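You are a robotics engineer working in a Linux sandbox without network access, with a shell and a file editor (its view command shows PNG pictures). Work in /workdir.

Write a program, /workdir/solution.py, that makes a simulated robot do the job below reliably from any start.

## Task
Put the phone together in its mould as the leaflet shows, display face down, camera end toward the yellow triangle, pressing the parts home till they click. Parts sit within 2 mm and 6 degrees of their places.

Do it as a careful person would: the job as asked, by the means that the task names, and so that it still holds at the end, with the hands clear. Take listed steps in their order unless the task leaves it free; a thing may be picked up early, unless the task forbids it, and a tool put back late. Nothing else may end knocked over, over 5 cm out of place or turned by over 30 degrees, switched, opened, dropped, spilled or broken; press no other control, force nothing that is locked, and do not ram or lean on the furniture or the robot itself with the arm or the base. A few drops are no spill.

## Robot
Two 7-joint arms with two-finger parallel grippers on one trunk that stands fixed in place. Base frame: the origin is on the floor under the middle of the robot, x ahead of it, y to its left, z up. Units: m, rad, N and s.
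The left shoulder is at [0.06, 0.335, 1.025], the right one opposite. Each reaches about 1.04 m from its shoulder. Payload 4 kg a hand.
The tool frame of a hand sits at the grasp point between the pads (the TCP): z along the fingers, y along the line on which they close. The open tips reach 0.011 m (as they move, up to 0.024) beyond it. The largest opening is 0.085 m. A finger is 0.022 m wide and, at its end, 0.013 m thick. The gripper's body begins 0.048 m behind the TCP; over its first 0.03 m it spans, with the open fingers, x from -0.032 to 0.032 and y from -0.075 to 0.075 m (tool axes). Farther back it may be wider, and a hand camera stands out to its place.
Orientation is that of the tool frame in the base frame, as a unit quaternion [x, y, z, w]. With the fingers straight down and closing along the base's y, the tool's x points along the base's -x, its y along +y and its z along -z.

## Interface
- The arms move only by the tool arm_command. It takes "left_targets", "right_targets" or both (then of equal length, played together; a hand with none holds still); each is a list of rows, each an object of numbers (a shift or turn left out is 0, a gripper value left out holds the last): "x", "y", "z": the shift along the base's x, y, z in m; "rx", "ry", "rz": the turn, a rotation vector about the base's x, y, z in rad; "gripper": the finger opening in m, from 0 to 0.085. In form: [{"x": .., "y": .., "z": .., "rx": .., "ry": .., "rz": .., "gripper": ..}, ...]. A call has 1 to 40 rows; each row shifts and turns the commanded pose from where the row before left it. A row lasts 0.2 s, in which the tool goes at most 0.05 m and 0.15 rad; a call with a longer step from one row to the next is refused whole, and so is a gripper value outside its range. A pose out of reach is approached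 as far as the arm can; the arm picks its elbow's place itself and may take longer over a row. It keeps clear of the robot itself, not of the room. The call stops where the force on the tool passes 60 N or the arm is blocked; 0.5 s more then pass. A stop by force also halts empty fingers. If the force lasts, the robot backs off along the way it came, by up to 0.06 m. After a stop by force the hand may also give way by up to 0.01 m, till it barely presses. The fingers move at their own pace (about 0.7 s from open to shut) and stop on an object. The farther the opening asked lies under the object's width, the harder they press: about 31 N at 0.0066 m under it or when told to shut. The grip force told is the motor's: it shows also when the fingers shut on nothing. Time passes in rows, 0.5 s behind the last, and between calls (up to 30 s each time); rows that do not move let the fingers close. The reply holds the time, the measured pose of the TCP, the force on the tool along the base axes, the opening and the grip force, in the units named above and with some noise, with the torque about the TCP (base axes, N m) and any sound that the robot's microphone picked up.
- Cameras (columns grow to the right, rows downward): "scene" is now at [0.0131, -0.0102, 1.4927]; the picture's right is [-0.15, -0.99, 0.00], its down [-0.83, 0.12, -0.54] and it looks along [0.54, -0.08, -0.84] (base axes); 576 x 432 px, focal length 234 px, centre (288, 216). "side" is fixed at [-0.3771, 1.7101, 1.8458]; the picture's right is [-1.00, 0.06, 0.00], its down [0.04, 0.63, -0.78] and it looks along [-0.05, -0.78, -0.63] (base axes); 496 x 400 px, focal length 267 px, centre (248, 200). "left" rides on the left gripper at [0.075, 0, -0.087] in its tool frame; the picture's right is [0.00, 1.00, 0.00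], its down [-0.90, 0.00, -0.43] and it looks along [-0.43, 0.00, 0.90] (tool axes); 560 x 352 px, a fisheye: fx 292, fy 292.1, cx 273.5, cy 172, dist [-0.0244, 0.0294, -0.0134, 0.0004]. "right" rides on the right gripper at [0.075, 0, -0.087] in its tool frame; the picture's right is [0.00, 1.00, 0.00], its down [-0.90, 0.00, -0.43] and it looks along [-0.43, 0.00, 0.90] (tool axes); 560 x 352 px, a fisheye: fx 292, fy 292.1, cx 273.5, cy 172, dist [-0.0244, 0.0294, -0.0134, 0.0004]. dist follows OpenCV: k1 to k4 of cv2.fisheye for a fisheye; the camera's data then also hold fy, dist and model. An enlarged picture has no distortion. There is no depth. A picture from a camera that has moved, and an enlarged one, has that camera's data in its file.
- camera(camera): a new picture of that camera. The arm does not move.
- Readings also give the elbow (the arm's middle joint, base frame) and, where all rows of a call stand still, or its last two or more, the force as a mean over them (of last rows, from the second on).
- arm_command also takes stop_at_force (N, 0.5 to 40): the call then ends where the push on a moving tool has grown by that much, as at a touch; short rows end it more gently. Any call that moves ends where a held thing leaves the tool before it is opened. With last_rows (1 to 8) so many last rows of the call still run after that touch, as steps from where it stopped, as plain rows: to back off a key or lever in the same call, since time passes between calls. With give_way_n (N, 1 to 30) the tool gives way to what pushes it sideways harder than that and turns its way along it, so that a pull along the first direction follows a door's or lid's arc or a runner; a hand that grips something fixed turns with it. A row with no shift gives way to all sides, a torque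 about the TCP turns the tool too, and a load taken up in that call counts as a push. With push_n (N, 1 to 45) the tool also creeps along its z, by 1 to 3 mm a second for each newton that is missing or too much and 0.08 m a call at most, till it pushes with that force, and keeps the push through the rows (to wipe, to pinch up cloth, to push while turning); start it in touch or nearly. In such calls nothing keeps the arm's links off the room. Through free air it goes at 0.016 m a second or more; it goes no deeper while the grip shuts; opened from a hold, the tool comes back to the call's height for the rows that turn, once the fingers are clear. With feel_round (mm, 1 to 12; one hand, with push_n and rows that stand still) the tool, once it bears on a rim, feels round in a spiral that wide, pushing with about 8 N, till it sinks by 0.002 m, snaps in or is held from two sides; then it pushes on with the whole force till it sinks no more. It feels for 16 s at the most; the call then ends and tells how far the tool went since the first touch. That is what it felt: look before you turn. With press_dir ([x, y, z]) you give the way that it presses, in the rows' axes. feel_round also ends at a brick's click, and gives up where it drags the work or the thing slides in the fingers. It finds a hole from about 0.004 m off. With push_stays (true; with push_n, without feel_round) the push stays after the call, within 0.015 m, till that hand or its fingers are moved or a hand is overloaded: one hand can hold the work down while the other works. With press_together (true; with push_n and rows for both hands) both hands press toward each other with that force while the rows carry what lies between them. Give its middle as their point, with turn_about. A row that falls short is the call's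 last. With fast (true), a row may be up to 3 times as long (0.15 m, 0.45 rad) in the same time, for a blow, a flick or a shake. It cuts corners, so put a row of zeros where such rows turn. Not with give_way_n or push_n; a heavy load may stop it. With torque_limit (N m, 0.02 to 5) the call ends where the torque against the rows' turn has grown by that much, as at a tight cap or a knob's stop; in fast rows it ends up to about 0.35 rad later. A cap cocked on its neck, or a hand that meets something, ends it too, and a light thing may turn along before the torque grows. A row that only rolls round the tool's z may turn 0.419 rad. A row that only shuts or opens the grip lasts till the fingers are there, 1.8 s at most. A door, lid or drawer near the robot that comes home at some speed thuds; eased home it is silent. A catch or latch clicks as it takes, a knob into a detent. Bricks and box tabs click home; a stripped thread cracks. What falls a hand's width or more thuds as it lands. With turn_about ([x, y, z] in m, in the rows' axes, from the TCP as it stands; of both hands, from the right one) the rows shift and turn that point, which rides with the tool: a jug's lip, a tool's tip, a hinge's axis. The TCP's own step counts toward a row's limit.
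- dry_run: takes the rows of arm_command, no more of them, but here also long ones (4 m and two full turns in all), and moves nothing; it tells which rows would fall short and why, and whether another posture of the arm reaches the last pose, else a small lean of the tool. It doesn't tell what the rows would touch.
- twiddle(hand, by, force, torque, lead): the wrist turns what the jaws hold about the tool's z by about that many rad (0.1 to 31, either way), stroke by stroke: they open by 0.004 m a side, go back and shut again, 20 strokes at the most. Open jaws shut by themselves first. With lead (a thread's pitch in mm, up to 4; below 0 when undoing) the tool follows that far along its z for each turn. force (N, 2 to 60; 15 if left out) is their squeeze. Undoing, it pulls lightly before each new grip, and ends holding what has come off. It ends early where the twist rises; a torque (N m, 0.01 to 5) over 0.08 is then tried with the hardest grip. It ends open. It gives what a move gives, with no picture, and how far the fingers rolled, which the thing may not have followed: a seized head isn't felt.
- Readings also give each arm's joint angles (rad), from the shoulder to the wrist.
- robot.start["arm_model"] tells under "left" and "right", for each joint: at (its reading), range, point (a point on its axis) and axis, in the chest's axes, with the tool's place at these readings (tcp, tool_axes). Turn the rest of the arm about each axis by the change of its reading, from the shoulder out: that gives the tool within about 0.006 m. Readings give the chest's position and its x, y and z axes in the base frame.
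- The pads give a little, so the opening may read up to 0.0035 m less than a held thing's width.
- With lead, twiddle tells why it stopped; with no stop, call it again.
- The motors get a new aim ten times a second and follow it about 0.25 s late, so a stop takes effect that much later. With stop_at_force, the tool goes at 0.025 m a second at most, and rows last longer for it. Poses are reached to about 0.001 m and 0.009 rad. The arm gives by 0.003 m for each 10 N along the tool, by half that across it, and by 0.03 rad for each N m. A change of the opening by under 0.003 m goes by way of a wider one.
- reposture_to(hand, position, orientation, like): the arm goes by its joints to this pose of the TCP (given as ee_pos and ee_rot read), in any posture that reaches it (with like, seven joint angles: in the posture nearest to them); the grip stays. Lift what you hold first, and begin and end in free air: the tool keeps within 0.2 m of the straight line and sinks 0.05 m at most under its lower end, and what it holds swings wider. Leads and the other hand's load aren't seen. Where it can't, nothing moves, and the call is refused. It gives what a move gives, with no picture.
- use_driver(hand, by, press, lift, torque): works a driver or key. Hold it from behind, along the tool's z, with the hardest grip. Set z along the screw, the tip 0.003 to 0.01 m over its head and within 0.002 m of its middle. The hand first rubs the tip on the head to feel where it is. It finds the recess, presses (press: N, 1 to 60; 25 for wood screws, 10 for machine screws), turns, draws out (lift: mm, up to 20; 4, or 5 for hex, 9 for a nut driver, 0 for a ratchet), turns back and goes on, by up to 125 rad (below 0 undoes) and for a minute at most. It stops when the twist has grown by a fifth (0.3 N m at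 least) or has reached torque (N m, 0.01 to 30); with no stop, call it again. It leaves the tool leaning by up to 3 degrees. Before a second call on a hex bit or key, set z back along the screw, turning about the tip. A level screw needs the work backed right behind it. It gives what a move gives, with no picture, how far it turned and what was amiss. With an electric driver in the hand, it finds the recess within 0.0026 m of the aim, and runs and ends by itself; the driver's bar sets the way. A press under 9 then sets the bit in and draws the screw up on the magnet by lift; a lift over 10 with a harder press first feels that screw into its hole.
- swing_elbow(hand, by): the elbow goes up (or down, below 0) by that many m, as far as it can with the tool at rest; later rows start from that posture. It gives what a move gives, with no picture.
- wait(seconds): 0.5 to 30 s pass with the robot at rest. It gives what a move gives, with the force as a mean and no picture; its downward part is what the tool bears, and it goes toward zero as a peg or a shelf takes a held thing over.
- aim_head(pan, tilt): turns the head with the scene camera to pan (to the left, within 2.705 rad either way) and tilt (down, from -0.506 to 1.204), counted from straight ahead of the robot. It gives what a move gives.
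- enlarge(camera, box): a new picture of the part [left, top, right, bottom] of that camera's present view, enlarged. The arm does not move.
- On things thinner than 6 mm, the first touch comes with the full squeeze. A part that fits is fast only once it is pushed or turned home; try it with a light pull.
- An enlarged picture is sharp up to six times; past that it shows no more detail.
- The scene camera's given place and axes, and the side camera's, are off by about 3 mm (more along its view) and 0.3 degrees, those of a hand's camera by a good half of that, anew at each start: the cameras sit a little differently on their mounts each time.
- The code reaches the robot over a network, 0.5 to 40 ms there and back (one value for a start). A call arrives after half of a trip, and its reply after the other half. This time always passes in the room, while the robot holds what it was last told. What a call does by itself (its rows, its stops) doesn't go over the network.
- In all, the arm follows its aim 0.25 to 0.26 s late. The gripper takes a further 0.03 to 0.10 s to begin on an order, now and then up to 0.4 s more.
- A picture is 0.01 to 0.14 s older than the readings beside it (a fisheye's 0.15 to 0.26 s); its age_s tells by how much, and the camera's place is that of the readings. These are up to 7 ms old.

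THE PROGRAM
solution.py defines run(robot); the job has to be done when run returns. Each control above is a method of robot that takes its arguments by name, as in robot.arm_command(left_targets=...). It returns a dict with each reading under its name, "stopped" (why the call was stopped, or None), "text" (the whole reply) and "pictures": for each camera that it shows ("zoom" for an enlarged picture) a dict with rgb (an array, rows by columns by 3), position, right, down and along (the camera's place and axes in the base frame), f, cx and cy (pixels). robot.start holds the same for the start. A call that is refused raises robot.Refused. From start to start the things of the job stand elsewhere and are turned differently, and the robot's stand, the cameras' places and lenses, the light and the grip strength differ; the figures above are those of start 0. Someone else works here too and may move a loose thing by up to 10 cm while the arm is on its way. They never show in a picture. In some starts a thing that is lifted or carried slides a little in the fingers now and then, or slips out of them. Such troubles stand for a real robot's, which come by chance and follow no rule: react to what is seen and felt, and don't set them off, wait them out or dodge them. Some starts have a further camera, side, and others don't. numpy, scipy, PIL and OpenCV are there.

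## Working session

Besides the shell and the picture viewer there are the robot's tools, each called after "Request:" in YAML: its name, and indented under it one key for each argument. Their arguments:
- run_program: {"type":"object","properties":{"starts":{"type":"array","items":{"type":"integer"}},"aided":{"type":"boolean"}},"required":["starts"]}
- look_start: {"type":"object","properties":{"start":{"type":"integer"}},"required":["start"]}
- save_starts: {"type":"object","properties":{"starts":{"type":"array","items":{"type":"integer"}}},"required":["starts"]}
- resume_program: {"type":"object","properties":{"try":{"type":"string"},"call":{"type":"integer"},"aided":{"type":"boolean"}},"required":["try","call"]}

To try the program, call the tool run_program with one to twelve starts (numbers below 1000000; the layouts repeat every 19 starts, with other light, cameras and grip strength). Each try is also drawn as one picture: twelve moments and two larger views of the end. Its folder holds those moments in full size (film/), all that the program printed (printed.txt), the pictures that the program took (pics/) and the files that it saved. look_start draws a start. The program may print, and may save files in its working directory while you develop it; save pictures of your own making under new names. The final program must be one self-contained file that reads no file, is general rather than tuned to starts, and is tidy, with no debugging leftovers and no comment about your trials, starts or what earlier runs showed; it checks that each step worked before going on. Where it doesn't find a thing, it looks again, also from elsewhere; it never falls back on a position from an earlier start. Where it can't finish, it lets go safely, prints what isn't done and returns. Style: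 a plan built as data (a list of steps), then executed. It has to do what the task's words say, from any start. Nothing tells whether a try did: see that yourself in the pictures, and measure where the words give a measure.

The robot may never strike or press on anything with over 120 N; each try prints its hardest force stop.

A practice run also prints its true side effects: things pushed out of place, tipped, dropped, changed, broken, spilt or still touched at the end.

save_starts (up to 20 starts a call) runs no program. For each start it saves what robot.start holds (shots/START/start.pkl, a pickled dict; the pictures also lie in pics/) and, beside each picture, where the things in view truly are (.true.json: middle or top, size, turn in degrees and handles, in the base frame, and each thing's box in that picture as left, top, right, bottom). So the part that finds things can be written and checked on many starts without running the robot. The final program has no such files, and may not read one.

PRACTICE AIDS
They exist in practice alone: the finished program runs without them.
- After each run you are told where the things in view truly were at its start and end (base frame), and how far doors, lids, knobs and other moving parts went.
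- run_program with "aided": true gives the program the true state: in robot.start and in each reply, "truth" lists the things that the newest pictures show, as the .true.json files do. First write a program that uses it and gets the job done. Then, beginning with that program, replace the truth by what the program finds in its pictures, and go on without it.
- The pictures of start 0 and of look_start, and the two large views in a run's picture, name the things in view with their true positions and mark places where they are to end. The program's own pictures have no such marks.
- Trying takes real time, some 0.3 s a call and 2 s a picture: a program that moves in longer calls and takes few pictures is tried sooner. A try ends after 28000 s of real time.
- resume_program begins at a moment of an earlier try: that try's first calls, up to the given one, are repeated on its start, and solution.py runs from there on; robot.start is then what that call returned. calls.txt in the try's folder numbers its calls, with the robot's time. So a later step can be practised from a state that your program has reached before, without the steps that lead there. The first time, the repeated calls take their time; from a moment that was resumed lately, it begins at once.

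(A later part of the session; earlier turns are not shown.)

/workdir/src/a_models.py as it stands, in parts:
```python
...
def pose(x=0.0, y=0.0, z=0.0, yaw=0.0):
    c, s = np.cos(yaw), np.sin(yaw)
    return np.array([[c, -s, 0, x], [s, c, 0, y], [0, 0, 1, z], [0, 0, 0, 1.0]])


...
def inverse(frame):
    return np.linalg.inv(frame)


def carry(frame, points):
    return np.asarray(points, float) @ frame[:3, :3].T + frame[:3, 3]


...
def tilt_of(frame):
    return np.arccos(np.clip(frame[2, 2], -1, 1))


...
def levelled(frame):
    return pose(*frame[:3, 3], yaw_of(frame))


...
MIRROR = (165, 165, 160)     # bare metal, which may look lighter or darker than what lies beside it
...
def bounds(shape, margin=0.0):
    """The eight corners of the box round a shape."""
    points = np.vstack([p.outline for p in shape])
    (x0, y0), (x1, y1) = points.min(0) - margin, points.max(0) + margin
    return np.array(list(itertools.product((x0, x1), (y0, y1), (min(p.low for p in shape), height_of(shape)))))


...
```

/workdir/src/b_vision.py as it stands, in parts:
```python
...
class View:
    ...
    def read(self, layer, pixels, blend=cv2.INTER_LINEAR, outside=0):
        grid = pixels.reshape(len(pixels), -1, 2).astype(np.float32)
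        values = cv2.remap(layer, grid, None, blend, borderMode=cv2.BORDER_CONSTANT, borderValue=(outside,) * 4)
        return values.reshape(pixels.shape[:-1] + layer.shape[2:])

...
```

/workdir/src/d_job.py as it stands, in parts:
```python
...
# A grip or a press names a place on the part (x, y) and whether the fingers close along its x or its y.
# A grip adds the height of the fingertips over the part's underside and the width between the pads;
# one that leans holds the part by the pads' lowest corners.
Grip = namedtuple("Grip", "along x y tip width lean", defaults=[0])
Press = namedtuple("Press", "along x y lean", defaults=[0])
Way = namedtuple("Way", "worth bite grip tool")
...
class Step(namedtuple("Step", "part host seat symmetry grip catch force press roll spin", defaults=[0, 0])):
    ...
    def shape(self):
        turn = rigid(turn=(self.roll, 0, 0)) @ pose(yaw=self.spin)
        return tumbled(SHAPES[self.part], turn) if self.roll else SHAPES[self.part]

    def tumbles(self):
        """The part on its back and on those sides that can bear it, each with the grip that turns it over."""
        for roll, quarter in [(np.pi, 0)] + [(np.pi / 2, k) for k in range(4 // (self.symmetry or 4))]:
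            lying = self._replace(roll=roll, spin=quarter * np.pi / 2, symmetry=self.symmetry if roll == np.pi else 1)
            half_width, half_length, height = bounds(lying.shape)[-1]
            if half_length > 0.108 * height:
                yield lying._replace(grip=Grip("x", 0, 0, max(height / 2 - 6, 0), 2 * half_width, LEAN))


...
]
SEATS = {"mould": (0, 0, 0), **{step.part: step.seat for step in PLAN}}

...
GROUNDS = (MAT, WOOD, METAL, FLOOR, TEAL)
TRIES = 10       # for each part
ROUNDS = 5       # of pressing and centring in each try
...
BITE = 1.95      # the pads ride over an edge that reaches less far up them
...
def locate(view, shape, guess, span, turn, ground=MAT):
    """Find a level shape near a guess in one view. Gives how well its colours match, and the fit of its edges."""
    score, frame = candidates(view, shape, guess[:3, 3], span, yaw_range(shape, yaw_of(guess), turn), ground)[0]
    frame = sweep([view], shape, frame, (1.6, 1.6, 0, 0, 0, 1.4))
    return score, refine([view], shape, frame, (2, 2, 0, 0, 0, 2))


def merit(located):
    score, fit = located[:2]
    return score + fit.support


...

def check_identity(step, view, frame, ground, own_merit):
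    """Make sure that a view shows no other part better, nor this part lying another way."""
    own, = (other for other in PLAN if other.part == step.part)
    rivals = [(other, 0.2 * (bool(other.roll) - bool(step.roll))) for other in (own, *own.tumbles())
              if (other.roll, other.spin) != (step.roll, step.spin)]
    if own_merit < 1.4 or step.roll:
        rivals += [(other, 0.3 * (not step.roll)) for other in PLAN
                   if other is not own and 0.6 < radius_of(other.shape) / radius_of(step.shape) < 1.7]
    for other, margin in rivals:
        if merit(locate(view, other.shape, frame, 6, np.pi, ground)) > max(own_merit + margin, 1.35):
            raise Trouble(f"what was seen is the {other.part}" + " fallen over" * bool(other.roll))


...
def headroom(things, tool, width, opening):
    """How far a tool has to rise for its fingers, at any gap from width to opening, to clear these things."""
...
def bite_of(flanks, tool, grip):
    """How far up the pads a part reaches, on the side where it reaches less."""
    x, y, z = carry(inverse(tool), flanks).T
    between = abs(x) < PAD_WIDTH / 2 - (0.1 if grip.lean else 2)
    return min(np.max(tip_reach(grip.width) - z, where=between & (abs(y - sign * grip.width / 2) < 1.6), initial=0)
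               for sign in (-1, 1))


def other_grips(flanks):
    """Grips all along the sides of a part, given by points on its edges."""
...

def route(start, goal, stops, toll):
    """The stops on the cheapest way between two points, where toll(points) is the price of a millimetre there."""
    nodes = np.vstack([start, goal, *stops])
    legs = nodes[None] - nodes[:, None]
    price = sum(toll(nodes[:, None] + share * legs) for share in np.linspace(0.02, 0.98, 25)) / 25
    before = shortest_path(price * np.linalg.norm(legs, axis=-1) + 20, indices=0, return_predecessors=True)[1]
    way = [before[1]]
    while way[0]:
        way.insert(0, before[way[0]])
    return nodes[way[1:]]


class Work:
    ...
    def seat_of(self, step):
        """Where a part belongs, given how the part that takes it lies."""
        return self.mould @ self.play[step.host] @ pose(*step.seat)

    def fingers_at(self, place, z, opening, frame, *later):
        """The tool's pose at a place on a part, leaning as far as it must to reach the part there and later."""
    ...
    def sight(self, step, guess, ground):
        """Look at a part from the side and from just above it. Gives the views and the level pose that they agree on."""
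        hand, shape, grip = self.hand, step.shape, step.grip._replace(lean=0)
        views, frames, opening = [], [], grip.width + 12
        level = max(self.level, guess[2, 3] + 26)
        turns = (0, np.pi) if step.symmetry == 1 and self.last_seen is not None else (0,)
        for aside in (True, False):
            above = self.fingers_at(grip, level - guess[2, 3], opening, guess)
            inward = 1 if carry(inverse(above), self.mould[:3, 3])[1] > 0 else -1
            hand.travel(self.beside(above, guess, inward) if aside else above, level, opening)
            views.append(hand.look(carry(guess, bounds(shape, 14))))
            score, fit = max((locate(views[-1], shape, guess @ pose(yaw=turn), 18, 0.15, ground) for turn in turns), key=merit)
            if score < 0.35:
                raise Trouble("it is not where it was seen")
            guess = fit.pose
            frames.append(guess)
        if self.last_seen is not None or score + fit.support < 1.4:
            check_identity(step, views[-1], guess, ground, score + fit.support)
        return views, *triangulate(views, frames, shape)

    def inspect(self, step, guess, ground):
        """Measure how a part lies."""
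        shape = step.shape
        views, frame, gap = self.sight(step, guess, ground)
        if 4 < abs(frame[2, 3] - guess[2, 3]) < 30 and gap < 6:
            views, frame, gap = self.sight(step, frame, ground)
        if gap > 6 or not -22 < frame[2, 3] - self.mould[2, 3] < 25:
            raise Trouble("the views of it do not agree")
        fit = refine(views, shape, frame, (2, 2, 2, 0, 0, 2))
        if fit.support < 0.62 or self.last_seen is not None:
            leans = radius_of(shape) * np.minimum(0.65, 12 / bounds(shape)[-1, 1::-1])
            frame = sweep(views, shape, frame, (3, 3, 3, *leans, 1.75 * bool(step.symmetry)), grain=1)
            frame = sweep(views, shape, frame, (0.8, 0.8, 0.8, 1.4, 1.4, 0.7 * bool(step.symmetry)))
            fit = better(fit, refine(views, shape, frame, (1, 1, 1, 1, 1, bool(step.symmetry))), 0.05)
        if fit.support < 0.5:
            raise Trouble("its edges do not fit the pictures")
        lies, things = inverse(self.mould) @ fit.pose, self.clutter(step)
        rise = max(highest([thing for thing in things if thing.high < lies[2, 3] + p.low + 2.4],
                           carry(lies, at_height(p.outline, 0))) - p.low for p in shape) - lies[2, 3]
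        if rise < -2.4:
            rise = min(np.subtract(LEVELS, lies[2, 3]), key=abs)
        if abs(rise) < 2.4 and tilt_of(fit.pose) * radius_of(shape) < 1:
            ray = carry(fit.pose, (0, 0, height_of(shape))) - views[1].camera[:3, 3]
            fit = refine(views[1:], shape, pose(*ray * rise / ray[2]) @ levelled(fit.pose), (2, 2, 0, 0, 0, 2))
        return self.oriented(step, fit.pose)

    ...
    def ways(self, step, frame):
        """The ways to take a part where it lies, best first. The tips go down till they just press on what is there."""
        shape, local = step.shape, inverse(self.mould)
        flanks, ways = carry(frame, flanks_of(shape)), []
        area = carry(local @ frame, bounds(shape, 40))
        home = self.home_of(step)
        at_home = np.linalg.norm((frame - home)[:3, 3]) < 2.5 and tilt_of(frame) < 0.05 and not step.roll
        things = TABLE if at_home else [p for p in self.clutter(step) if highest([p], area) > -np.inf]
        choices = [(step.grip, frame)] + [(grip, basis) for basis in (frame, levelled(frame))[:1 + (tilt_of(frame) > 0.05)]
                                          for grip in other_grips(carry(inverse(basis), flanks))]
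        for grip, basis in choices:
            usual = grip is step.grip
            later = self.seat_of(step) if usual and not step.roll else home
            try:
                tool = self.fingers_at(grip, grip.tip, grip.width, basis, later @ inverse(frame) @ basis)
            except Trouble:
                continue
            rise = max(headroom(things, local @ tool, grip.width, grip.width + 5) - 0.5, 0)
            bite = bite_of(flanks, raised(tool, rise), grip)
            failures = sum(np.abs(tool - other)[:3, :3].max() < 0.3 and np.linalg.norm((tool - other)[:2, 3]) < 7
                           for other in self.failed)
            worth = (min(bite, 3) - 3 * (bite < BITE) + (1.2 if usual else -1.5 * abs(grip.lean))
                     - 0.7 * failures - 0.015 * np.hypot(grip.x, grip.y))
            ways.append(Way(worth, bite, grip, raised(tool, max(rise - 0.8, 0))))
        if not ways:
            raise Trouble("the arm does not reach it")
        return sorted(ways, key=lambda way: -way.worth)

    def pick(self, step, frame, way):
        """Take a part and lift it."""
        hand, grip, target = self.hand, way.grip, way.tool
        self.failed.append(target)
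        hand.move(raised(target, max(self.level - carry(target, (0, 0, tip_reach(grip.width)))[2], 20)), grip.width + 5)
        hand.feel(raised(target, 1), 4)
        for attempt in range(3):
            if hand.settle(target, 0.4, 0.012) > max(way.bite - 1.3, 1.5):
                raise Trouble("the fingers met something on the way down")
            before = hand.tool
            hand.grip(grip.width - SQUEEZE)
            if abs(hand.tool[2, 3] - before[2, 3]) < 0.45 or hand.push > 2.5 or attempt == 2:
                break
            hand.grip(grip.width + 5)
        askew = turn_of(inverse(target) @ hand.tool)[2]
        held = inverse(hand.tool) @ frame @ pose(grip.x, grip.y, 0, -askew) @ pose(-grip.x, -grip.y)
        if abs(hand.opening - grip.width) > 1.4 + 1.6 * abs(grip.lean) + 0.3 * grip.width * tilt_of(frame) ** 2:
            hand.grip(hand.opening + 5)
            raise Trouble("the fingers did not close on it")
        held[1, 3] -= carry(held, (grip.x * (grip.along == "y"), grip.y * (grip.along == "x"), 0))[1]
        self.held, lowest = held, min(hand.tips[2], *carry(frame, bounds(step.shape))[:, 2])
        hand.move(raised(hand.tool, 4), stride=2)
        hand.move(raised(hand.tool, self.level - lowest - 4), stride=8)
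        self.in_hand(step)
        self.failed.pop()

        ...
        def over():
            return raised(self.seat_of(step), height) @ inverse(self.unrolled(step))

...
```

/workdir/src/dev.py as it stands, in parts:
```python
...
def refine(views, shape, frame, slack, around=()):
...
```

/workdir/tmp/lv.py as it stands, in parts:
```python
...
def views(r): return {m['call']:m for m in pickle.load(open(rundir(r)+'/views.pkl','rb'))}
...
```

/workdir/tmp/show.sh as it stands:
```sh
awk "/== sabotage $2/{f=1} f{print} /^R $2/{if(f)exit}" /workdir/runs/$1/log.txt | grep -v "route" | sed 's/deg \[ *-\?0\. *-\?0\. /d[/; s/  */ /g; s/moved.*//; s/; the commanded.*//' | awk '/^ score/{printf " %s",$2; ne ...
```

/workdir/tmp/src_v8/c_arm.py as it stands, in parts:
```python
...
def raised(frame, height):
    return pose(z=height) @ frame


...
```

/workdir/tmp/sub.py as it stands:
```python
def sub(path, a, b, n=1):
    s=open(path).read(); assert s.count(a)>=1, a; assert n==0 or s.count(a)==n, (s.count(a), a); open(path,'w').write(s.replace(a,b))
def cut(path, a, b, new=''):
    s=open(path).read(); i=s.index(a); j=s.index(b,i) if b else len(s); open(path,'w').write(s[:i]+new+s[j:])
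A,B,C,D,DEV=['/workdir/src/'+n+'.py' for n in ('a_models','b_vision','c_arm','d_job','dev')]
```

```bash
cd /workdir; cp -r src tmp/src_v9pre; cat > tmp/p7.py <<'E'
exec(open('/workdir/tmp/sub.py').read())
sub(D, '''# A grip adds the height of the fingertips over the part's underside and the width between the pads;
# one that leans holds the part by the pads' lowest corners.
Grip = namedtuple("Grip", "along x y tip width lean", defaults=[0])''',
'''# A grip adds the height of the fingertips over the part's underside, the width between the pads and
# how much wider they come down; one that leans holds the part by the pads' lowest corners.
Grip = namedtuple("Grip", "along x y tip width lean gap", defaults=[0, 5])''')
sub(D, '''        """The part on its back and on those sides that can bear it, each with the grip that turns it over."""
''', '''        """A small part on its back and on those sides that can bear it, each with the grip that turns it over."""
        if bounds(self.shape)[-1, :2].min() > 15:
            return
''')
sub(D, '''SEATS = {"mould"''', '''SPARE_GRIPS = {"charging board": [Grip("y", x, -7.35, 0.6, 7.1, gap=2) for x in (-8, -4, 0, 4, 8)]}
SEATS = {"mould"''')
sub(D, "rivals = [(other, 0.2 * (bool(other.roll) - bool(step.roll)))", "rivals = [(other, 0.05 * (bool(other.roll) - bool(step.roll)))")
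sub(D, '''def check_identity(step, view, frame, ground, own_merit):
    """Make sure that a view shows no other part better, nor this part lying another way."""
''', '''def check_identity(step, view, frame, ground):
    """Make sure that a view shows no other part better, nor this part lying another way."""
    own_merit = merit(locate(view, step.shape, frame, 4, 0.1, ground))
''')
sub(D, '''        if self.last_seen is not None or score + fit.support < 1.4:
            check_identity(step, views[-1], guess, ground, score + fit.support)
''', '')
sub(D, '''        fit = refine(views, shape, frame, (2, 2, 2, 0, 0, 2))
        if fit.support < 0.62 or self.last_seen is not None:
''', '''        fit = refine(views, shape, frame, (2, 2, 2, 0, 0, 2))
        if fit.support < 0.62 or self.last_seen is not None:
            check_identity(step, views[-1], frame, ground)
''')
cut(D, "        choices = [(step.grip, frame)] +", "        if not ways:", '''        choices = [(step.grip, frame @ pose(yaw=turn)) for turn in (0, np.pi)[:1 + (step.roll == np.pi)]]
        choices += [(grip, frame) for grip in SPARE_GRIPS.get(step.part, []) if not step.roll]
        choices += [(grip, basis) for basis in (frame, levelled(frame))[:1 + (tilt_of(frame) > 0.05)]
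                    for grip in other_grips(carry(inverse(basis), flanks))]
        for grip, basis in choices:
            usual = grip is step.grip
            later = home if not usual else frame if step.roll else self.seat_of(step)
            try:
                tool = self.fingers_at(grip, grip.tip, grip.width, basis, later @ inverse(frame) @ basis)
            except Trouble:
                continue
            rise = max(headroom(things, local @ tool, grip.width, grip.width + grip.gap) - 0.5, 0)
            bite = bite_of(flanks, raised(tool, rise), grip)
            worth = (min(bite, 3) - 3 * (bite < BITE) + (1.2 if usual else -1.5 * abs(grip.lean))
                     - sum(likeness(tool, other) for other in self.failed) - 0.015 * np.hypot(grip.x, grip.y))
            ways.append(Way(worth, bite, grip, raised(tool, max(rise - 0.8, 0))))
''')
sub(D, '''def route(start''', '''def likeness(tool, other):
    """How much a grip that failed speaks against another: a little if it leans alike, more if it is the same."""
    same = np.abs(tool - other)[:3, :3].max() < 0.3 and np.linalg.norm((tool - other)[:2, 3]) < 7
    return 0.3 * (tool[:3, 2] @ other[:3, 2] > 0.95) + 0.5 * same


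def route(start''')
sub(D, "grip.width)))[2], 20)), grip.width + 5)", "grip.width)))[2], 20)), grip.width + grip.gap)")
sub(D, '''                break
            hand.grip(grip.width + 5)''', '''                break
            hand.grip(grip.width + grip.gap)''')
sub(D, '''carry(held, (grip.x * (grip.along == "y"), grip.y * (grip.along == "x"), 0))[1]''', '''carry(held, (grip.x, grip.y, 0))[1]''')
sub(D, "TRIES = 10 ", "TRIES = 12 ")
E
python3 tmp/p7.py; ./build.sh dev; grep -n "check_identity\|score, fit = max" src/d_job.py; grep -h " inspect " runs/046_start*/log.txt | awk '{print}' | sed 's/.*inspect //; s/ at.*//' | awk '{s=$NF; sub("s=","",s); $NF=""; n[$0]++; if(!($0 in m)||s<m[$0]) m[$0]=s} END{for(k in n) print k, n[k], m[k]}'
```

```text
1596 solution.py
103:def check_identity(step, view, frame, ground):
391:            score, fit = max((locate(views[-1], shape, guess @ pose(yaw=turn), 18, 0.15, ground) for turn in turns), key=merit)
408:            check_identity(step, views[-1], frame, ground)
selfie camera  8 0.63
back  11 0.52
vibration motor  8 0.86
main board  8 0.68
main camera  8 0.94
lens cover  8 0.85
link cable  8 0.83
board cover  8 0.78
wide camera  9 0.54
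loudspeaker  8 0.78
display  9 0.62
charging board  8 0.68
middle frame  8 0.66
battery  11 0.73
port cover  8 0.77
earpiece  8 0.78
```

```bash
cd /workdir; cat > tmp/p8.py <<'E'
exec(open('/workdir/tmp/sub.py').read())
sub(D, '''            check_identity(step, views[-1], frame, ground)
''', '')
sub(D, '''        fit = refine(views, shape, frame, (2, 2, 2, 0, 0, 2))
        if fit.support < 0.62''', '''        check_identity(step, views[-1], frame, ground)
        fit = refine(views, shape, frame, (2, 2, 2, 0, 0, 2))
        if fit.support < 0.62''')
sub(D, "    rivals = [(other, 0.05 * (bool(other.roll) - bool(step.roll)))", "    favour = 0.05 if own.shape[0].colour == MIRROR else 0.2     # for lying face up\n    rivals = [(other, favour * (bool(other.roll) - bool(step.roll)))")
E
python3 tmp/p8.py; ./build.sh dev; sed -n 100,120p src/d_job.py
```

```text
1597 solution.py
    return places[:count]


def check_identity(step, view, frame, ground):
    """Make sure that a view shows no other part better, nor this part lying another way."""
    own_merit = merit(locate(view, step.shape, frame, 4, 0.1, ground))
    own, = (other for other in PLAN if other.part == step.part)
    favour = 0.05 if own.shape[0].colour == MIRROR else 0.2     # for lying face up
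    rivals = [(other, favour * (bool(other.roll) - bool(step.roll))) for other in (own, *own.tumbles())
              if (other.roll, other.spin) != (step.roll, step.spin)]
    if own_merit < 1.4 or step.roll:
        rivals += [(other, 0.3 * (not step.roll)) for other in PLAN
                   if other is not own and 0.6 < radius_of(other.shape) / radius_of(step.shape) < 1.7]
    for other, margin in rivals:
        if merit(locate(view, other.shape, frame, 6, np.pi, ground)) > max(own_merit + margin, 1.35):
            raise Trouble(f"what was seen is the {other.part}" + " fallen over" * bool(other.roll))


def triangulate(views, frames, shape):
    """Lift or lower the poses that two views found on one level till they meet. Gives the pose and the gap left."""
    tops = [carry(frame, (0, 0, height_of(shape) / 2)) for frame in frames]
```

Request:
run_program:
  starts: [27,28,29,30]
  aided: false

```text
start 27: the program ran to its end; ended at 1162 s after 1010 calls; force stops 0; side effects: none; picture: runs/049_start27/film.png
truly, at the start (base frame, m): cleaned display middle [0.437, 0.239, 0.754], turned -91.0 degrees; earpiece middle [0.408, -0.163, 0.755], turned -85.0 degrees; selfie camera middle [0.456, -0.159, 0.755], turned -85.0 degrees; middle frame middle [0.436, 0.149, 0.755], turned -91.0 degrees; main board middle [0.547, 0.237, 0.754], turned -91.0 degrees; board cover middle [0.546, 0.147, 0.754], turned -91.0 degrees; small battery middle [0.621, 0.236, 0.755], turned -91.0 degrees; link cable middle [0.62, 0.146, 0.755], turned -91.0 degrees; phone back middle [0.445, -0.07, 0.756], turned -85.0 degrees; charging board middle [0.563, -0.047, 0.755], turned -85.0 degrees; main camera middle [0.568, -0.105, 0.755], turned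 -85.0 degrees; wide camera middle [0.573, -0.163, 0.755], turned -85.0 degrees; loudspeaker middle [0.627, -0.042, 0.755], turned -85.0 degrees; port cover middle [0.632, -0.1, 0.755], turned -85.0 degrees; lens cover middle [0.636, -0.158, 0.754], turned -85.0 degrees; glass cleaner trigger middle [0.78, -0.284, 0.985], turned to -0.0 degrees (shut 0.0, open 20.0)
truly, at the end (base frame, m): cleaned display middle [0.505, 0.035, 0.759], turned -90.0 degrees; earpiece middle [0.561, 0.035, 0.764], turned -90.0 degrees; selfie camera middle [0.561, 0.021, 0.764], turned -90.0 degrees; middle frame middle [0.505, 0.035, 0.762], turned -90.0 degrees; main board middle [0.542, 0.035, 0.763], turned -90.0 degrees; board cover middle [0.546, 0.02, 0.766], turned -90.0 degrees; small battery middle [0.498, 0.035, 0.764], turned -90.0 degrees; link cable middle [0.498, 0.025, 0.765], turned -90.0 degrees; phone back middle [0.505, 0.035, 0.765], turned -90.0 degrees; charging board middle [0.455, 0.028, 0.764], turned -90.0 degrees; main camera middle [0.544, 0.053, 0.765], turned -90.0 degrees; loudspeaker middle [0.455, 0.047, 0.764], turned -90.0 degrees; port cover middle [0.451, 0.028, 0.765], turned -90.0 degrees; lens cover middle [0.544, 0.047, 0.77], turned -90.0 degrees; clamp bar middle [0.451, 0.402, 0.758], turned -90.0 degrees; spacer sleeve middle [0.415, 0.34, 0.762], turned -90.0 degrees
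truly, parts that move: glass cleaner trigger turns from 0 (shut) to 20 (open) degrees: -0 at the start, -0 to -0 on the way, -0 at the end
middle frame: it slipped out of the fingers
The phone is put together.
== done lens cover calls 45 real 78s

start 28: the program ran to its end; ended at 1351 s after 1143 calls; force stops 0; side effects: none; picture: runs/049_start28/film.png
truly, at the start (base frame, m): cleaned display middle [0.526, 0.141, 0.754], turned -93.0 degrees; earpiece middle [0.481, -0.262, 0.755], turned -93.0 degrees; selfie camera middle [0.529, -0.265, 0.755], turned -93.0 degrees; vibration motor middle [0.577, -0.267, 0.755], turned -93.0 degrees; middle frame middle [0.521, 0.051, 0.755], turned -93.0 degrees; main board middle [0.636, 0.135, 0.754], turned -93.0 degrees; board cover middle [0.631, 0.045, 0.754], turned -93.0 degrees; small battery middle [0.71, 0.132, 0.755], turned -93.0 degrees; link cable middle [0.705, 0.042, 0.755], turned -93.0 degrees; phone back middle [0.529, -0.175, 0.756], turned -93.0 degrees; charging board middle [0.65, -0.168, 0.755], turned -93.0 degrees; main camera middle [0.647, -0.226, 0.755], turned -93.0 degrees; wide camera middle [0.644, -0.284, 0.755], turned -93.0 degrees; loudspeaker middle [0.714, -0.171, 0.755], turned -93.0 degrees; port cover middle [0.711, -0.229, 0.755], turned -93.0 degrees; lens cover middle [0.708, -0.287, 0.754], turned -93.0 degrees
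truly, at the end (base frame, m): cleaned display middle [0.555, -0.065, 0.759], turned -90.0 degrees; earpiece middle [0.611, -0.065, 0.764], turned -90.0 degrees; selfie camera middle [0.611, -0.079, 0.764], turned 2.0 degrees; vibration motor middle [0.511, -0.087, 0.764], turned -88.0 degrees; middle frame middle [0.555, -0.065, 0.762], turned -90.0 degrees; main board middle [0.592, -0.065, 0.763], turned -90.0 degrees; board cover middle [0.596, -0.08, 0.766], turned -90.0 degrees; small battery middle [0.548, -0.065, 0.764], turned -90.0 degrees; link cable middle [0.548, -0.075, 0.765], turned -90.0 degrees; phone back middle [0.555, -0.065, 0.765], turned -90.0 degrees; main camera middle [0.594, -0.046, 0.765], turned -89.0 degrees; wide camera middle [0.594, -0.06, 0.765], turned -89.0 degrees; port cover middle [0.501, -0.072, 0.765], turned -88.0 degrees; lens cover middle [0.594, -0.053, 0.77], turned -90.0 degrees; clamp bar middle [0.501, 0.358, 0.758], turned -90.0 degrees; clamp bar middle [0.501, 0.302, 0.758], turned -90.0 degrees
selfie camera: what was seen is the vibration motor
selfie camera: it is not where it was seen
selfie camera: the arm does not reach there
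selfie camera: its edges do not fit the pictures
selfie camera: what was seen is the selfie camera fallen over
selfie camera: its edges do not fit the pictures
selfie camera: what was seen is the selfie camera fallen over
selfie camera: it is not where it was seen
selfie camera: the arm does not reach there
selfie camera: what was seen is the vibration motor
selfie camera: what was seen is the vibration motor
selfie camera: what was seen is the main camera
selfie camera: it is not where it was seen
The phone is put together.
== done lens cover calls 50 real 88s

start 29: the program ran to its end; ended at 1124 s after 995 calls; force stops 0; side effects: none; picture: runs/049_start29/film.png
truly, at the start (base frame, m): cleaned display middle [0.493, 0.234, 0.754], turned -93.0 degrees; earpiece middle [0.482, -0.178, 0.755], turned -83.0 degrees; selfie camera middle [0.529, -0.172, 0.755], turned -83.0 degrees; vibration motor middle [0.577, -0.166, 0.755], turned -83.0 degrees; middle frame middle [0.488, 0.144, 0.755], turned -93.0 degrees; main board middle [0.603, 0.228, 0.754], turned -93.0 degrees; board cover middle [0.598, 0.138, 0.754], turned -93.0 degrees; small battery middle [0.677, 0.224, 0.755], turned -93.0 degrees; link cable middle [0.672, 0.134, 0.755], turned -93.0 degrees; phone back middle [0.515, -0.083, 0.756], turned -83.0 degrees; charging board middle [0.632, -0.056, 0.755], turned -83.0 degrees; main camera middle [0.639, -0.113, 0.755], turned -83.0 degrees; wide camera middle [0.646, -0.171, 0.755], turned -83.0 degrees; loudspeaker middle [0.696, -0.048, 0.755], turned -83.0 degrees; port cover middle [0.703, -0.106, 0.755], turned -83.0 degrees; lens cover middle [0.71, -0.163, 0.754], turned -83.0 degrees
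truly, at the end (base frame, m): cleaned display middle [0.555, 0.035, 0.759], turned -90.0 degrees; earpiece middle [0.611, 0.035, 0.764], turned -91.0 degrees; selfie camera middle [0.612, 0.021, 0.764], turned -91.0 degrees; vibration motor middle [0.511, 0.013, 0.764], turned -90.0 degrees; middle frame middle [0.555, 0.035, 0.762], turned -90.0 degrees; main board middle [0.592, 0.035, 0.763], turned -91.0 degrees; board cover middle [0.596, 0.02, 0.766], turned -91.0 degrees; small battery middle [0.548, 0.035, 0.764], turned -90.0 degrees; link cable middle [0.548, 0.026, 0.765], turned -91.0 degrees; phone back middle [0.555, 0.035, 0.765], turned -90.0 degrees; charging board middle [0.505, 0.028, 0.764], turned -91.0 degrees; main camera middle [0.594, 0.053, 0.765], turned -91.0 degrees; wide camera middle [0.594, 0.04, 0.765], turned -90.0 degrees; loudspeaker middle [0.505, 0.047, 0.764], turned -89.0 degrees; port cover middle [0.501, 0.028, 0.765], turned -90.0 degrees; lens cover middle [0.594, 0.047, 0.77], turned -90.0 degrees
The phone is put together.
== done lens cover calls 67 real 122s

start 30: the program ran to its end; ended at 1064 s after 940 calls; force stops 0; side effects: none; picture: runs/049_start30/film.png
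truly, at the start (base frame, m): cleaned display middle [0.449, 0.251, 0.754], turned -93.0 degrees; earpiece middle [0.417, -0.152, 0.755], turned -91.0 degrees; selfie camera middle [0.465, -0.153, 0.755], turned -91.0 degrees; vibration motor middle [0.513, -0.154, 0.755], turned -91.0 degrees; middle frame middle [0.444, 0.161, 0.755], turned -93.0 degrees; main board middle [0.558, 0.246, 0.754], turned -93.0 degrees; board cover middle [0.554, 0.156, 0.754], turned -93.0 degrees; small battery middle [0.632, 0.242, 0.755], turned -93.0 degrees; link cable middle [0.628, 0.152, 0.755], turned -93.0 degrees; phone back middle [0.463, -0.063, 0.756], turned -91.0 degrees; charging board middle [0.583, -0.053, 0.755], turned -91.0 degrees; main camera middle [0.582, -0.111, 0.755], turned -91.0 degrees; wide camera middle [0.58, -0.169, 0.755], turned -91.0 degrees; loudspeaker middle [0.647, -0.054, 0.755], turned -91.0 degrees; port cover middle [0.646, -0.112, 0.755], turned -91.0 degrees; lens cover middle [0.644, -0.17, 0.754], turned -91.0 degrees
truly, at the end (base frame, m): cleaned display middle [0.505, 0.035, 0.759], turned -90.0 degrees; earpiece middle [0.561, 0.035, 0.764], turned -90.0 degrees; selfie camera middle [0.561, 0.021, 0.764], turned -90.0 degrees; vibration motor middle [0.461, 0.012, 0.764], turned -93.0 degrees; middle frame middle [0.505, 0.035, 0.762], turned -90.0 degrees; main board middle [0.541, 0.035, 0.763], turned -90.0 degrees; board cover middle [0.545, 0.02, 0.765], turned -90.0 degrees; small battery middle [0.497, 0.035, 0.764], turned -90.0 degrees; link cable middle [0.497, 0.025, 0.765], turned -91.0 degrees; phone back middle [0.505, 0.035, 0.765], turned -90.0 degrees; charging board middle [0.455, 0.027, 0.764],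 turned -90.0 degrees; main camera middle [0.543, 0.054, 0.765], turned -90.0 degrees; wide camera middle [0.543, 0.04, 0.765], turned -90.0 degrees; loudspeaker middle [0.455, 0.047, 0.764], turned -90.0 degrees; port cover middle [0.45, 0.027, 0.765], turned -91.0 degrees; lens cover middle [0.544, 0.047, 0.77], turned -91.0 degrees
The phone is put together.
== done lens cover calls 49 real 87s
```

```bash
cd /workdir; cp -r src tmp/src_v9; awk '/^== 2 selfie/{f=1} f{print} /^== done selfie/{if(f)exit}' runs/049_start28/log.txt | grep -v "route" | sed 's/deg \[ *-\?0\. *-\?0\. /d[/; s/  */ /g; s/moved.*//; s/; the commanded.*//' | awk '/^ score/{printf " %s",$2; next} {printf "\n%s",$0}' | cut -c1-200 | head -150
```

```text
== 2 selfie camera (call 192)
 ov76 locate selfie camera s=0.93 at [199.68 -26.15 -5. ] d[ -3.02]  0.89
 ov77 locate selfie camera s=0.95 at [199.54 -26. -5. ] d[ -2.49]  0.85
 tri z -4.5 gap 0.0
 ov78 locate selfie camera s=0.95 at [199.52 -26.24 -4.54] d[ -2.52]  0.86
 ov79 locate tumbled s=0.98 at [199.47 -26.81 -4.54] d[ 177.45]  0.67
 ov80 locate tumbled s=0.44 at [199.23 -26.11 -4.54] d[ 177.2]  0.59
 ov81 inspect selfie camera s=0.94 at [199.52 -26.23 -4.53] d[ -2.75] 
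 ov82 inspect selfie camera s=0.95 at [199.54 -26. -5. ] d[ -2.46] 
 [200] find(8): FOUND roll 0.0 spin 0.0 [199.54 -26. -5. ] [-0. -0. -2.46]
 [200] ways(0): WAYS 4.2 b4.2 x [ 0. 0. 0.2 10. 0. 5. ] tilt 0.00 | 3.0 b6.4 y [ 0. 0. -2. 10. 0. 5.] tilt 0.00 | 3.0 b6.4 x [ 0. 0. -2. 10. 0. 5.] tilt 0.00
 [207] settle(5): 0.0 miss [ 0.08 -0.45 -0.23] [-6. 0. -0.] tips [199.1 -26.08 -4.55] w=15.8 gf=0.9 F=[ 0.3 -0.9 1.3]
 [208] grip(1): tips [201.09 -25.78 -3.81] w=6.3 gf=2.3 F=[ 0.1 -3.2 2.2]
 [209] grip(1): tips [198.99 -25.88 -4.06] w=14.7 gf=0.1 F=[-0.6 0.2 -0.6]
 [214] settle(5): 0.0 miss [-0.07 0.05 0.27] [-2. 2. 2.] tips [199.59 -25.93 -5.06] w=14.7 gf=0.1 F=[-0.3 0.4 0.1]
 [215] grip(1): tips [200.34 -25.93 -4.81] w=6.3 gf=1.6 F=[-2.1 -3.3 0.3]
 [216] grip(1): tips [199.34 -25.93 -4.78] w=11.2 gf=0.3 F=[ 0.2 0.7 -0.4]
selfie camera: the fingers did not close on it
 likeliest [(0.37, (193, -69)), (0.36, (193, -69)), (0.34, (207, -27)), (0.34, (207, -27)), (0.33, (193, -68))] 0s
 ov83 locate selfie camera s=0.33 at [193.91 -74.01 -5. ] d[ -3.41]  0.39
 ov84 locate selfie camera s=0.13 at [194.14 -69.86 -5. ] d[ -7.75]  0.41
 tri z 1.0 gap 2.8
 ov85 locate selfie camera s=0.25 at [192.07 -75.03 1.03] d[ -3.27]  0.38
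 ov86 locate selfie camera s=0.14 at [192.91 -72.02 1.03] d[ -3.46]  0.42
 tri z 4.4 gap 2.5
 ov87 locate selfie camera s=0.15 at [192.88 -73.83 4.39] d[ -3.37]  0.42
 ov88 locate tumbled s=0.26 at [193.39 -80.29 4.39] d[ -74.29]  0.49
 ov89 locate tumbled s=0.33 at [192.77 -79. 4.39] d[ 176.65]  0.56
 ov90 locate earpiece s=0.47 at [192.22 -78.55 4.39] d[ 176.71]  0.81
 ov91 locate wide camera s=0.37 at [192.54 -78.25 4.39] d[ 176.83]  0.36
 ov92 locate main camera s=0.17 at [193.54 -75.23 4.39] d[ 176.74]  0.45
 ov93 locate vibration motor s=0.21 at [191.96 -79.06 4.39] d[ -174.3]  0.45
 ov94 locate port cover s=0.26 at [193.86 -77.22 4.39] d[ 176.65]  0.48
 ov95 inspect selfie camera s=0.11 at [192.79 -72.82 2.52] d[-3.] 
 ov96 inspect selfie camera s=0.18 at [191.11 -75.99 3.9 ] deg [-31.37 23.54 7.81] 
selfie camera: its edges do not fit the pictures
 ov97 locate selfie camera s=0.20 at [207.25 -25.98 -5. ] d[ -2.15]  0.43
 ov98 locate selfie camera s=0.17 at [207.56 -26.68 -5. ] d[ -3.1]  0.36
 tri z -6.5 gap 0.3
 ov99 locate selfie camera s=0.17 at [207.55 -25.9 -6.48] d[ -3.14]  0.36
 ov100 locate tumbled s=0.12 at [204.98 -26.95 -6.48] d[-130.]  0.46
 ov101 locate tumbled s=0.77 at [205.01 -29. -6.48] d[ 87.81]  0.79
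selfie camera: what was seen is the selfie camera fallen over
 likeliest [(0.41, (198, 21)), (0.4, (198, 22)), (0.38, (216, 80)), (0.37, (193, -69)), (0.36, (193, -69))] 1s
 ov102 locate selfie camera s=0.28 at [198.28 21.32 -5. ] d[ 7.56]  0.41
 ov103 locate selfie camera s=0.31 at [199.3 21.03 -5. ] d[ 17.31]  0.43
 tri z -6.9 gap 0.5
 ov104 locate selfie camera s=0.26 at [198.94 23.68 -6.89] d[ 10.64]  0.44
 ov105 locate tumbled s=0.28 at [198.86 22.79 -6.89] d[ 6.48]  0.59
 ov106 locate tumbled s=0.29 at [199.35 22.36 -6.89] d[ -178.21]  0.62
 ov107 locate earpiece s=0.30 at [197.88 21.7 -6.89] d[ -93.69]  0.54
 ov108 locate wide camera s=0.39 at [198.44 21.7 -6.89] d[ -20.02]  0.33
 ov109 locate main camera s=0.26 at [198.49 22.55 -6.89] d[ -83.29]  0.33
 ov110 locate vibration motor s=0.96 at [198.43 22.7 -6.89] d[ -122.48]  0.85
selfie camera: what was seen is the vibration motor
 ov111 locate selfie camera s=0.00 at [199.38 98.69 -5. ] d[ -42.34]  0.23
selfie camera: it is not where it was seen
 likeliest [(0.85, (205, -29)), (0.81, (205, -29)), (0.81, (205, -29)), (0.81, (205, -29)), (0.74, (198, 20))] 3s
selfie camera: the arm does not reach there
 ov112 locate tumbled s=0.30 at [197.94 22.18 -5. ] d[ 5.65]  0.68
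 ov113 locate tumbled s=0.24 at [199.48 20.26 -5. ] d[ 5.62]  0.67
 tri z -9.6 gap 0.5
 ov114 locate tumbled s=0.33 at [200.58 23.28 -9.64] d[ 20.06]  0.69
 ov115 locate tumbled s=0.29 at [197.48 24.06 -9.64] d[ 17.7]  0.68
 tri z -4.4 gap 0.8
 ov116 locate tumbled s=0.28 at [199.18 21.92 -4.42] d[ 24.25]  0.67
 ov117 locate selfie camera s=0.06 at [193.12 27.77 -4.42] d[ -57.06]  0.15
 ov118 locate tumbled s=0.26 at [198.04 20.91 -4.42] d[ -157.97]  0.60
 ov119 locate earpiece s=0.21 at [200.65 20.39 -4.42] d[ -123.99]  0.23
 ov120 locate wide camera s=0.04 at [205.58 15.52 -4.42] d[ -40.69]  0.13
 ov121 locate main camera s=0.05 at [203.54 13.73 -4.42] d[ -83.84]  0.10
 ov122 locate vibration motor s=0.96 at [198.8 21.61 -4.42] d[ -166.39]  0.38
 ov123 locate port cover s=0.09 at [192.2 28.49 -4.42] d[ -137.35]  0.15
 ov124 inspect tumbled s=0.26 at [198.07 21.94 -5.29] d[ 21.96] 
 ov125 inspect tumbled s=0.27 at [197.86 20.55 -4.42] deg [-36.62 7.21 1.44] 
selfie camera: its edges do not fit the pictures
 likeliest [(0.45, (206, -25)), (0.43, (206, -25)), (0.4, (207, -25)), (0.34, (207, -25)), (0.34, (195, -70))] 0s
 ov126 locate selfie camera s=0.17 at [207.98 -26.5 -5. ] d[ -3.19]  0.42
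 ov127 locate selfie camera s=0.17 at [207.46 -26.78 -5. ] d[ -2.99]  0.35
 tri z -4.5 gap 0.6
 ov128 locate selfie camera s=0.17 at [207.46 -27.05 -4.49] d[ -2.98]  0.35
 ov129 locate tumbled s=0.10 at [204.65 -28.3 -4.49] d[ -130.28]  0.46
 ov130 locate tumbled s=0.76 at [204.85 -30.13 -4.49] d[ 87.72]  0.77
selfie camera: what was seen is the selfie camera fallen over
 ov131 locate selfie camera s=0.26 at [193.8 -74.3 -5. ] d[ -0.42]  0.39
 ov132 locate selfie camera s=0.13 at [193. -68.96 -5. ] d[ -3.13]  0.41
 tri z 2.9 gap 2.9
 ov133 locate selfie camera s=0.24 at [192.69 -75.61 2.86] d[ -2.55]  0.36
 ov134 locate selfie camera s=0.15 at [193.02 -73.5 2.86] d[ -3.05]  0.42
 tri z 5.7 gap 1.6
 ov135 locate selfie camera s=0.15 at [193. -74.93 5.65] d[ -3.33]  0.42
 ov136 locate tumbled s=0.17 at [192.89 -81.13 5.65] d[ -62.81]  0.49
 ov137 locate tumbled s=0.52 at [192.85 -79.9 5.65] d[ 177.13]  0.57
 ov138 locate earpiece s=0.45 at [192.25 -79.53 5.65] d[ 176.65]  0.81
 ov139 locate wide camera s=0.29 at [192.69 -79.22 5.65] d[ -93.07]  0.36
 ov140 locate main camera s=0.16 at [193.55 -76.28 5.65] d[ 176.86]  0.46
 ov141 locate vibration motor s=0.20 at [192.18 -79.95 5.65] d[ 177.07]  0.45
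 ov142 locate port cover s=0.25 at [194.03 -78.17 5.65] d[ 176.72]  0.48
 ov143 inspect selfie camera s=0.13 at [192.94 -75.91 7.51] d[ -3.56] 
 ov144 inspect selfie camera s=0.18 at [191.18 -76.08 3.47] deg [-30.47 23.33 10.52] 
selfie camera: its edges do not fit the pictures
 likeliest [(0.45, (265, 4)), (0.45, (206, -25)), (0.43, (206, -25)), (0.43, (200, 21)), (0.43, (200, 21))] 1s
 ov145 locate selfie camera s=0.15 at [207.55 -26.12 -5. ] d[ 5.55]  0.42
 ov146 locate selfie camera s=0.26 at [201.42 -26.52 -5. ] d[ -0.96]  0.37
 tri z 4.6 gap 3.8
 ov147 locate selfie camera s=0.12 at [204.98 -27.93 4.65] d[ -2.48]  0.42
 ov148 locate selfie camera s=0.17 at [200.86 -30.94 4.65] d[ -1.66]  0.36
 tri z 7.1 gap 5.0
 ov149 locate selfie camera s=0.16 at [200.73 -32.86 7.09] d[ -2.24]  0.37
 ov150 locate tumbled s=0.11 at [203.9 -34.14 7.09] d[ -137.73]  0.41
 ov151 locate tumbled s=0.70 at [204.29 -36.57 7.09] d[ 87.3]  0.71
selfie camera: what was seen is the selfie camera fallen over
 ov152 locate selfie camera s=0.17 at [281.87 -0.1 -5. ] d[ 41.1]  0.17
selfie camera: it is not where it was seen
 likeliest [(0.88, (201, -27)), (0.84, (201, -27)), (0.83, (201, -27)), (0.81, (201, -27)), (0.78, (201, -27))] 3s
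selfie camera: the arm does not reach there
 ov153 locate tumbled s=0.30 at [199.11 22.54 -5. ] d[ 24.09]  0.69
 ov154 locate tumbled s=0.24 at [199.85 20.34 -5. ] d[ 23.95]  0.67
 tri z -7.5 gap 1.8
 ov155 locate tumbled s=0.29 at [198.47 23.04 -7.51] d[ 28.26]  0.68
 ov156 locate selfie camera s=0.06 at [203.99 16.56 -7.51] d[ -75.25]  0.15
 ov157 locate tumbled s=0.25 at [199.01 22.92 -7.51] d[ -156.65]  0.60
 ov158 locate earpiece s=0.19 at [200.13 21.77 -7.51] d[ -113.91]  0.22
 ov159 locate wide camera s=0.04 at [205.63 15.1 -7.51] d[ -132.67]  0.21
 ov160 locate main camera s=0.08 at [204.31 16.14 -7.51] d[ -58.2]  0.17
 ov161 locate vibration motor s=0.98 at [198.1 22.86 -7.51] d[ -120.95]  0.41
selfie camera: what was seen is the vibration motor
 likeliest [(0.42, (198, 24)), (0.42, (198, 24)), (0.42, (198, 21)), (0.42, (158, 92)), (0.41, (198, 21))] 7s
 ov162 locate selfie camera s=0.30 at [198.12 22.51 -5. ] d[ 6.87]  0.40
 ov163 locate selfie camera s=0.25 at [199.81 22.44 -5. ] d[ -1.64]  0.42
 tri z -7.4 gap 1.1
 ov164 locate selfie camera s=0.26 at [199.71 23.52 -7.4 ] d[ -2.52]  0.43
 ov165 locate tumbled s=0.27 at [199.34 23.17 -7.4 ] d[ -85.41]  0.55
 ov166 locate tumbled s=0.30 at [199.41 22.94 -7.4 ] d[ -170.58]  0.58
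 ov167 locate earpiece s=0.27 at [199.34 22.12 -7.4 ] d[ -88.08]  0.42
 ov168 locate wide camera s=0.27 at [198.26 22.44 -7.4 ] d[ -130.77]  0.29
 ov169 locate main camera s=0.25 at [198.94 22.98 -7.4 ] d[ -65.27]  0.27
 ov170 locate vibration motor s=0.98 at [198.87 23.16 -7.4 ] d[ -167.65]  0.83
selfie camera: what was seen is the vibration motor
 ov171 locate selfie camera s=0.44 at [157.94 93.7 -5. ] d[ -3.2]  0.42
 ov172 locate selfie camera s=0.26 at [158.47 94.05 -5. ] d[ -0.88]  0.36
 tri z -5.2 gap 0.6
 ov173 locate selfie camera s=0.36 at [157.21 92.7 -5.21] d[ -3.4]  0.37
 ov174 locate tumbled s=0.49 at [157.17 93.42 -5.21] d[ -93.45]  0.25
 ov175 locate tumbled s=0.30 at [157.29 93.03 -5.21] d[ -3.3]  0.37
 ov176 locate earpiece s=0.19 at [156.5 90.97 -5.21] d[ -33.11]  0.34
 ov177 locate wide camera s=0.36 at [158.56 91.14 -5.21] d[ -93.52]  0.10
 ov178 locate main camera s=0.95 at [158.6 92.46 -5.21] d[ 176.61]  0.63
selfie camera: what was seen is the main camera
```

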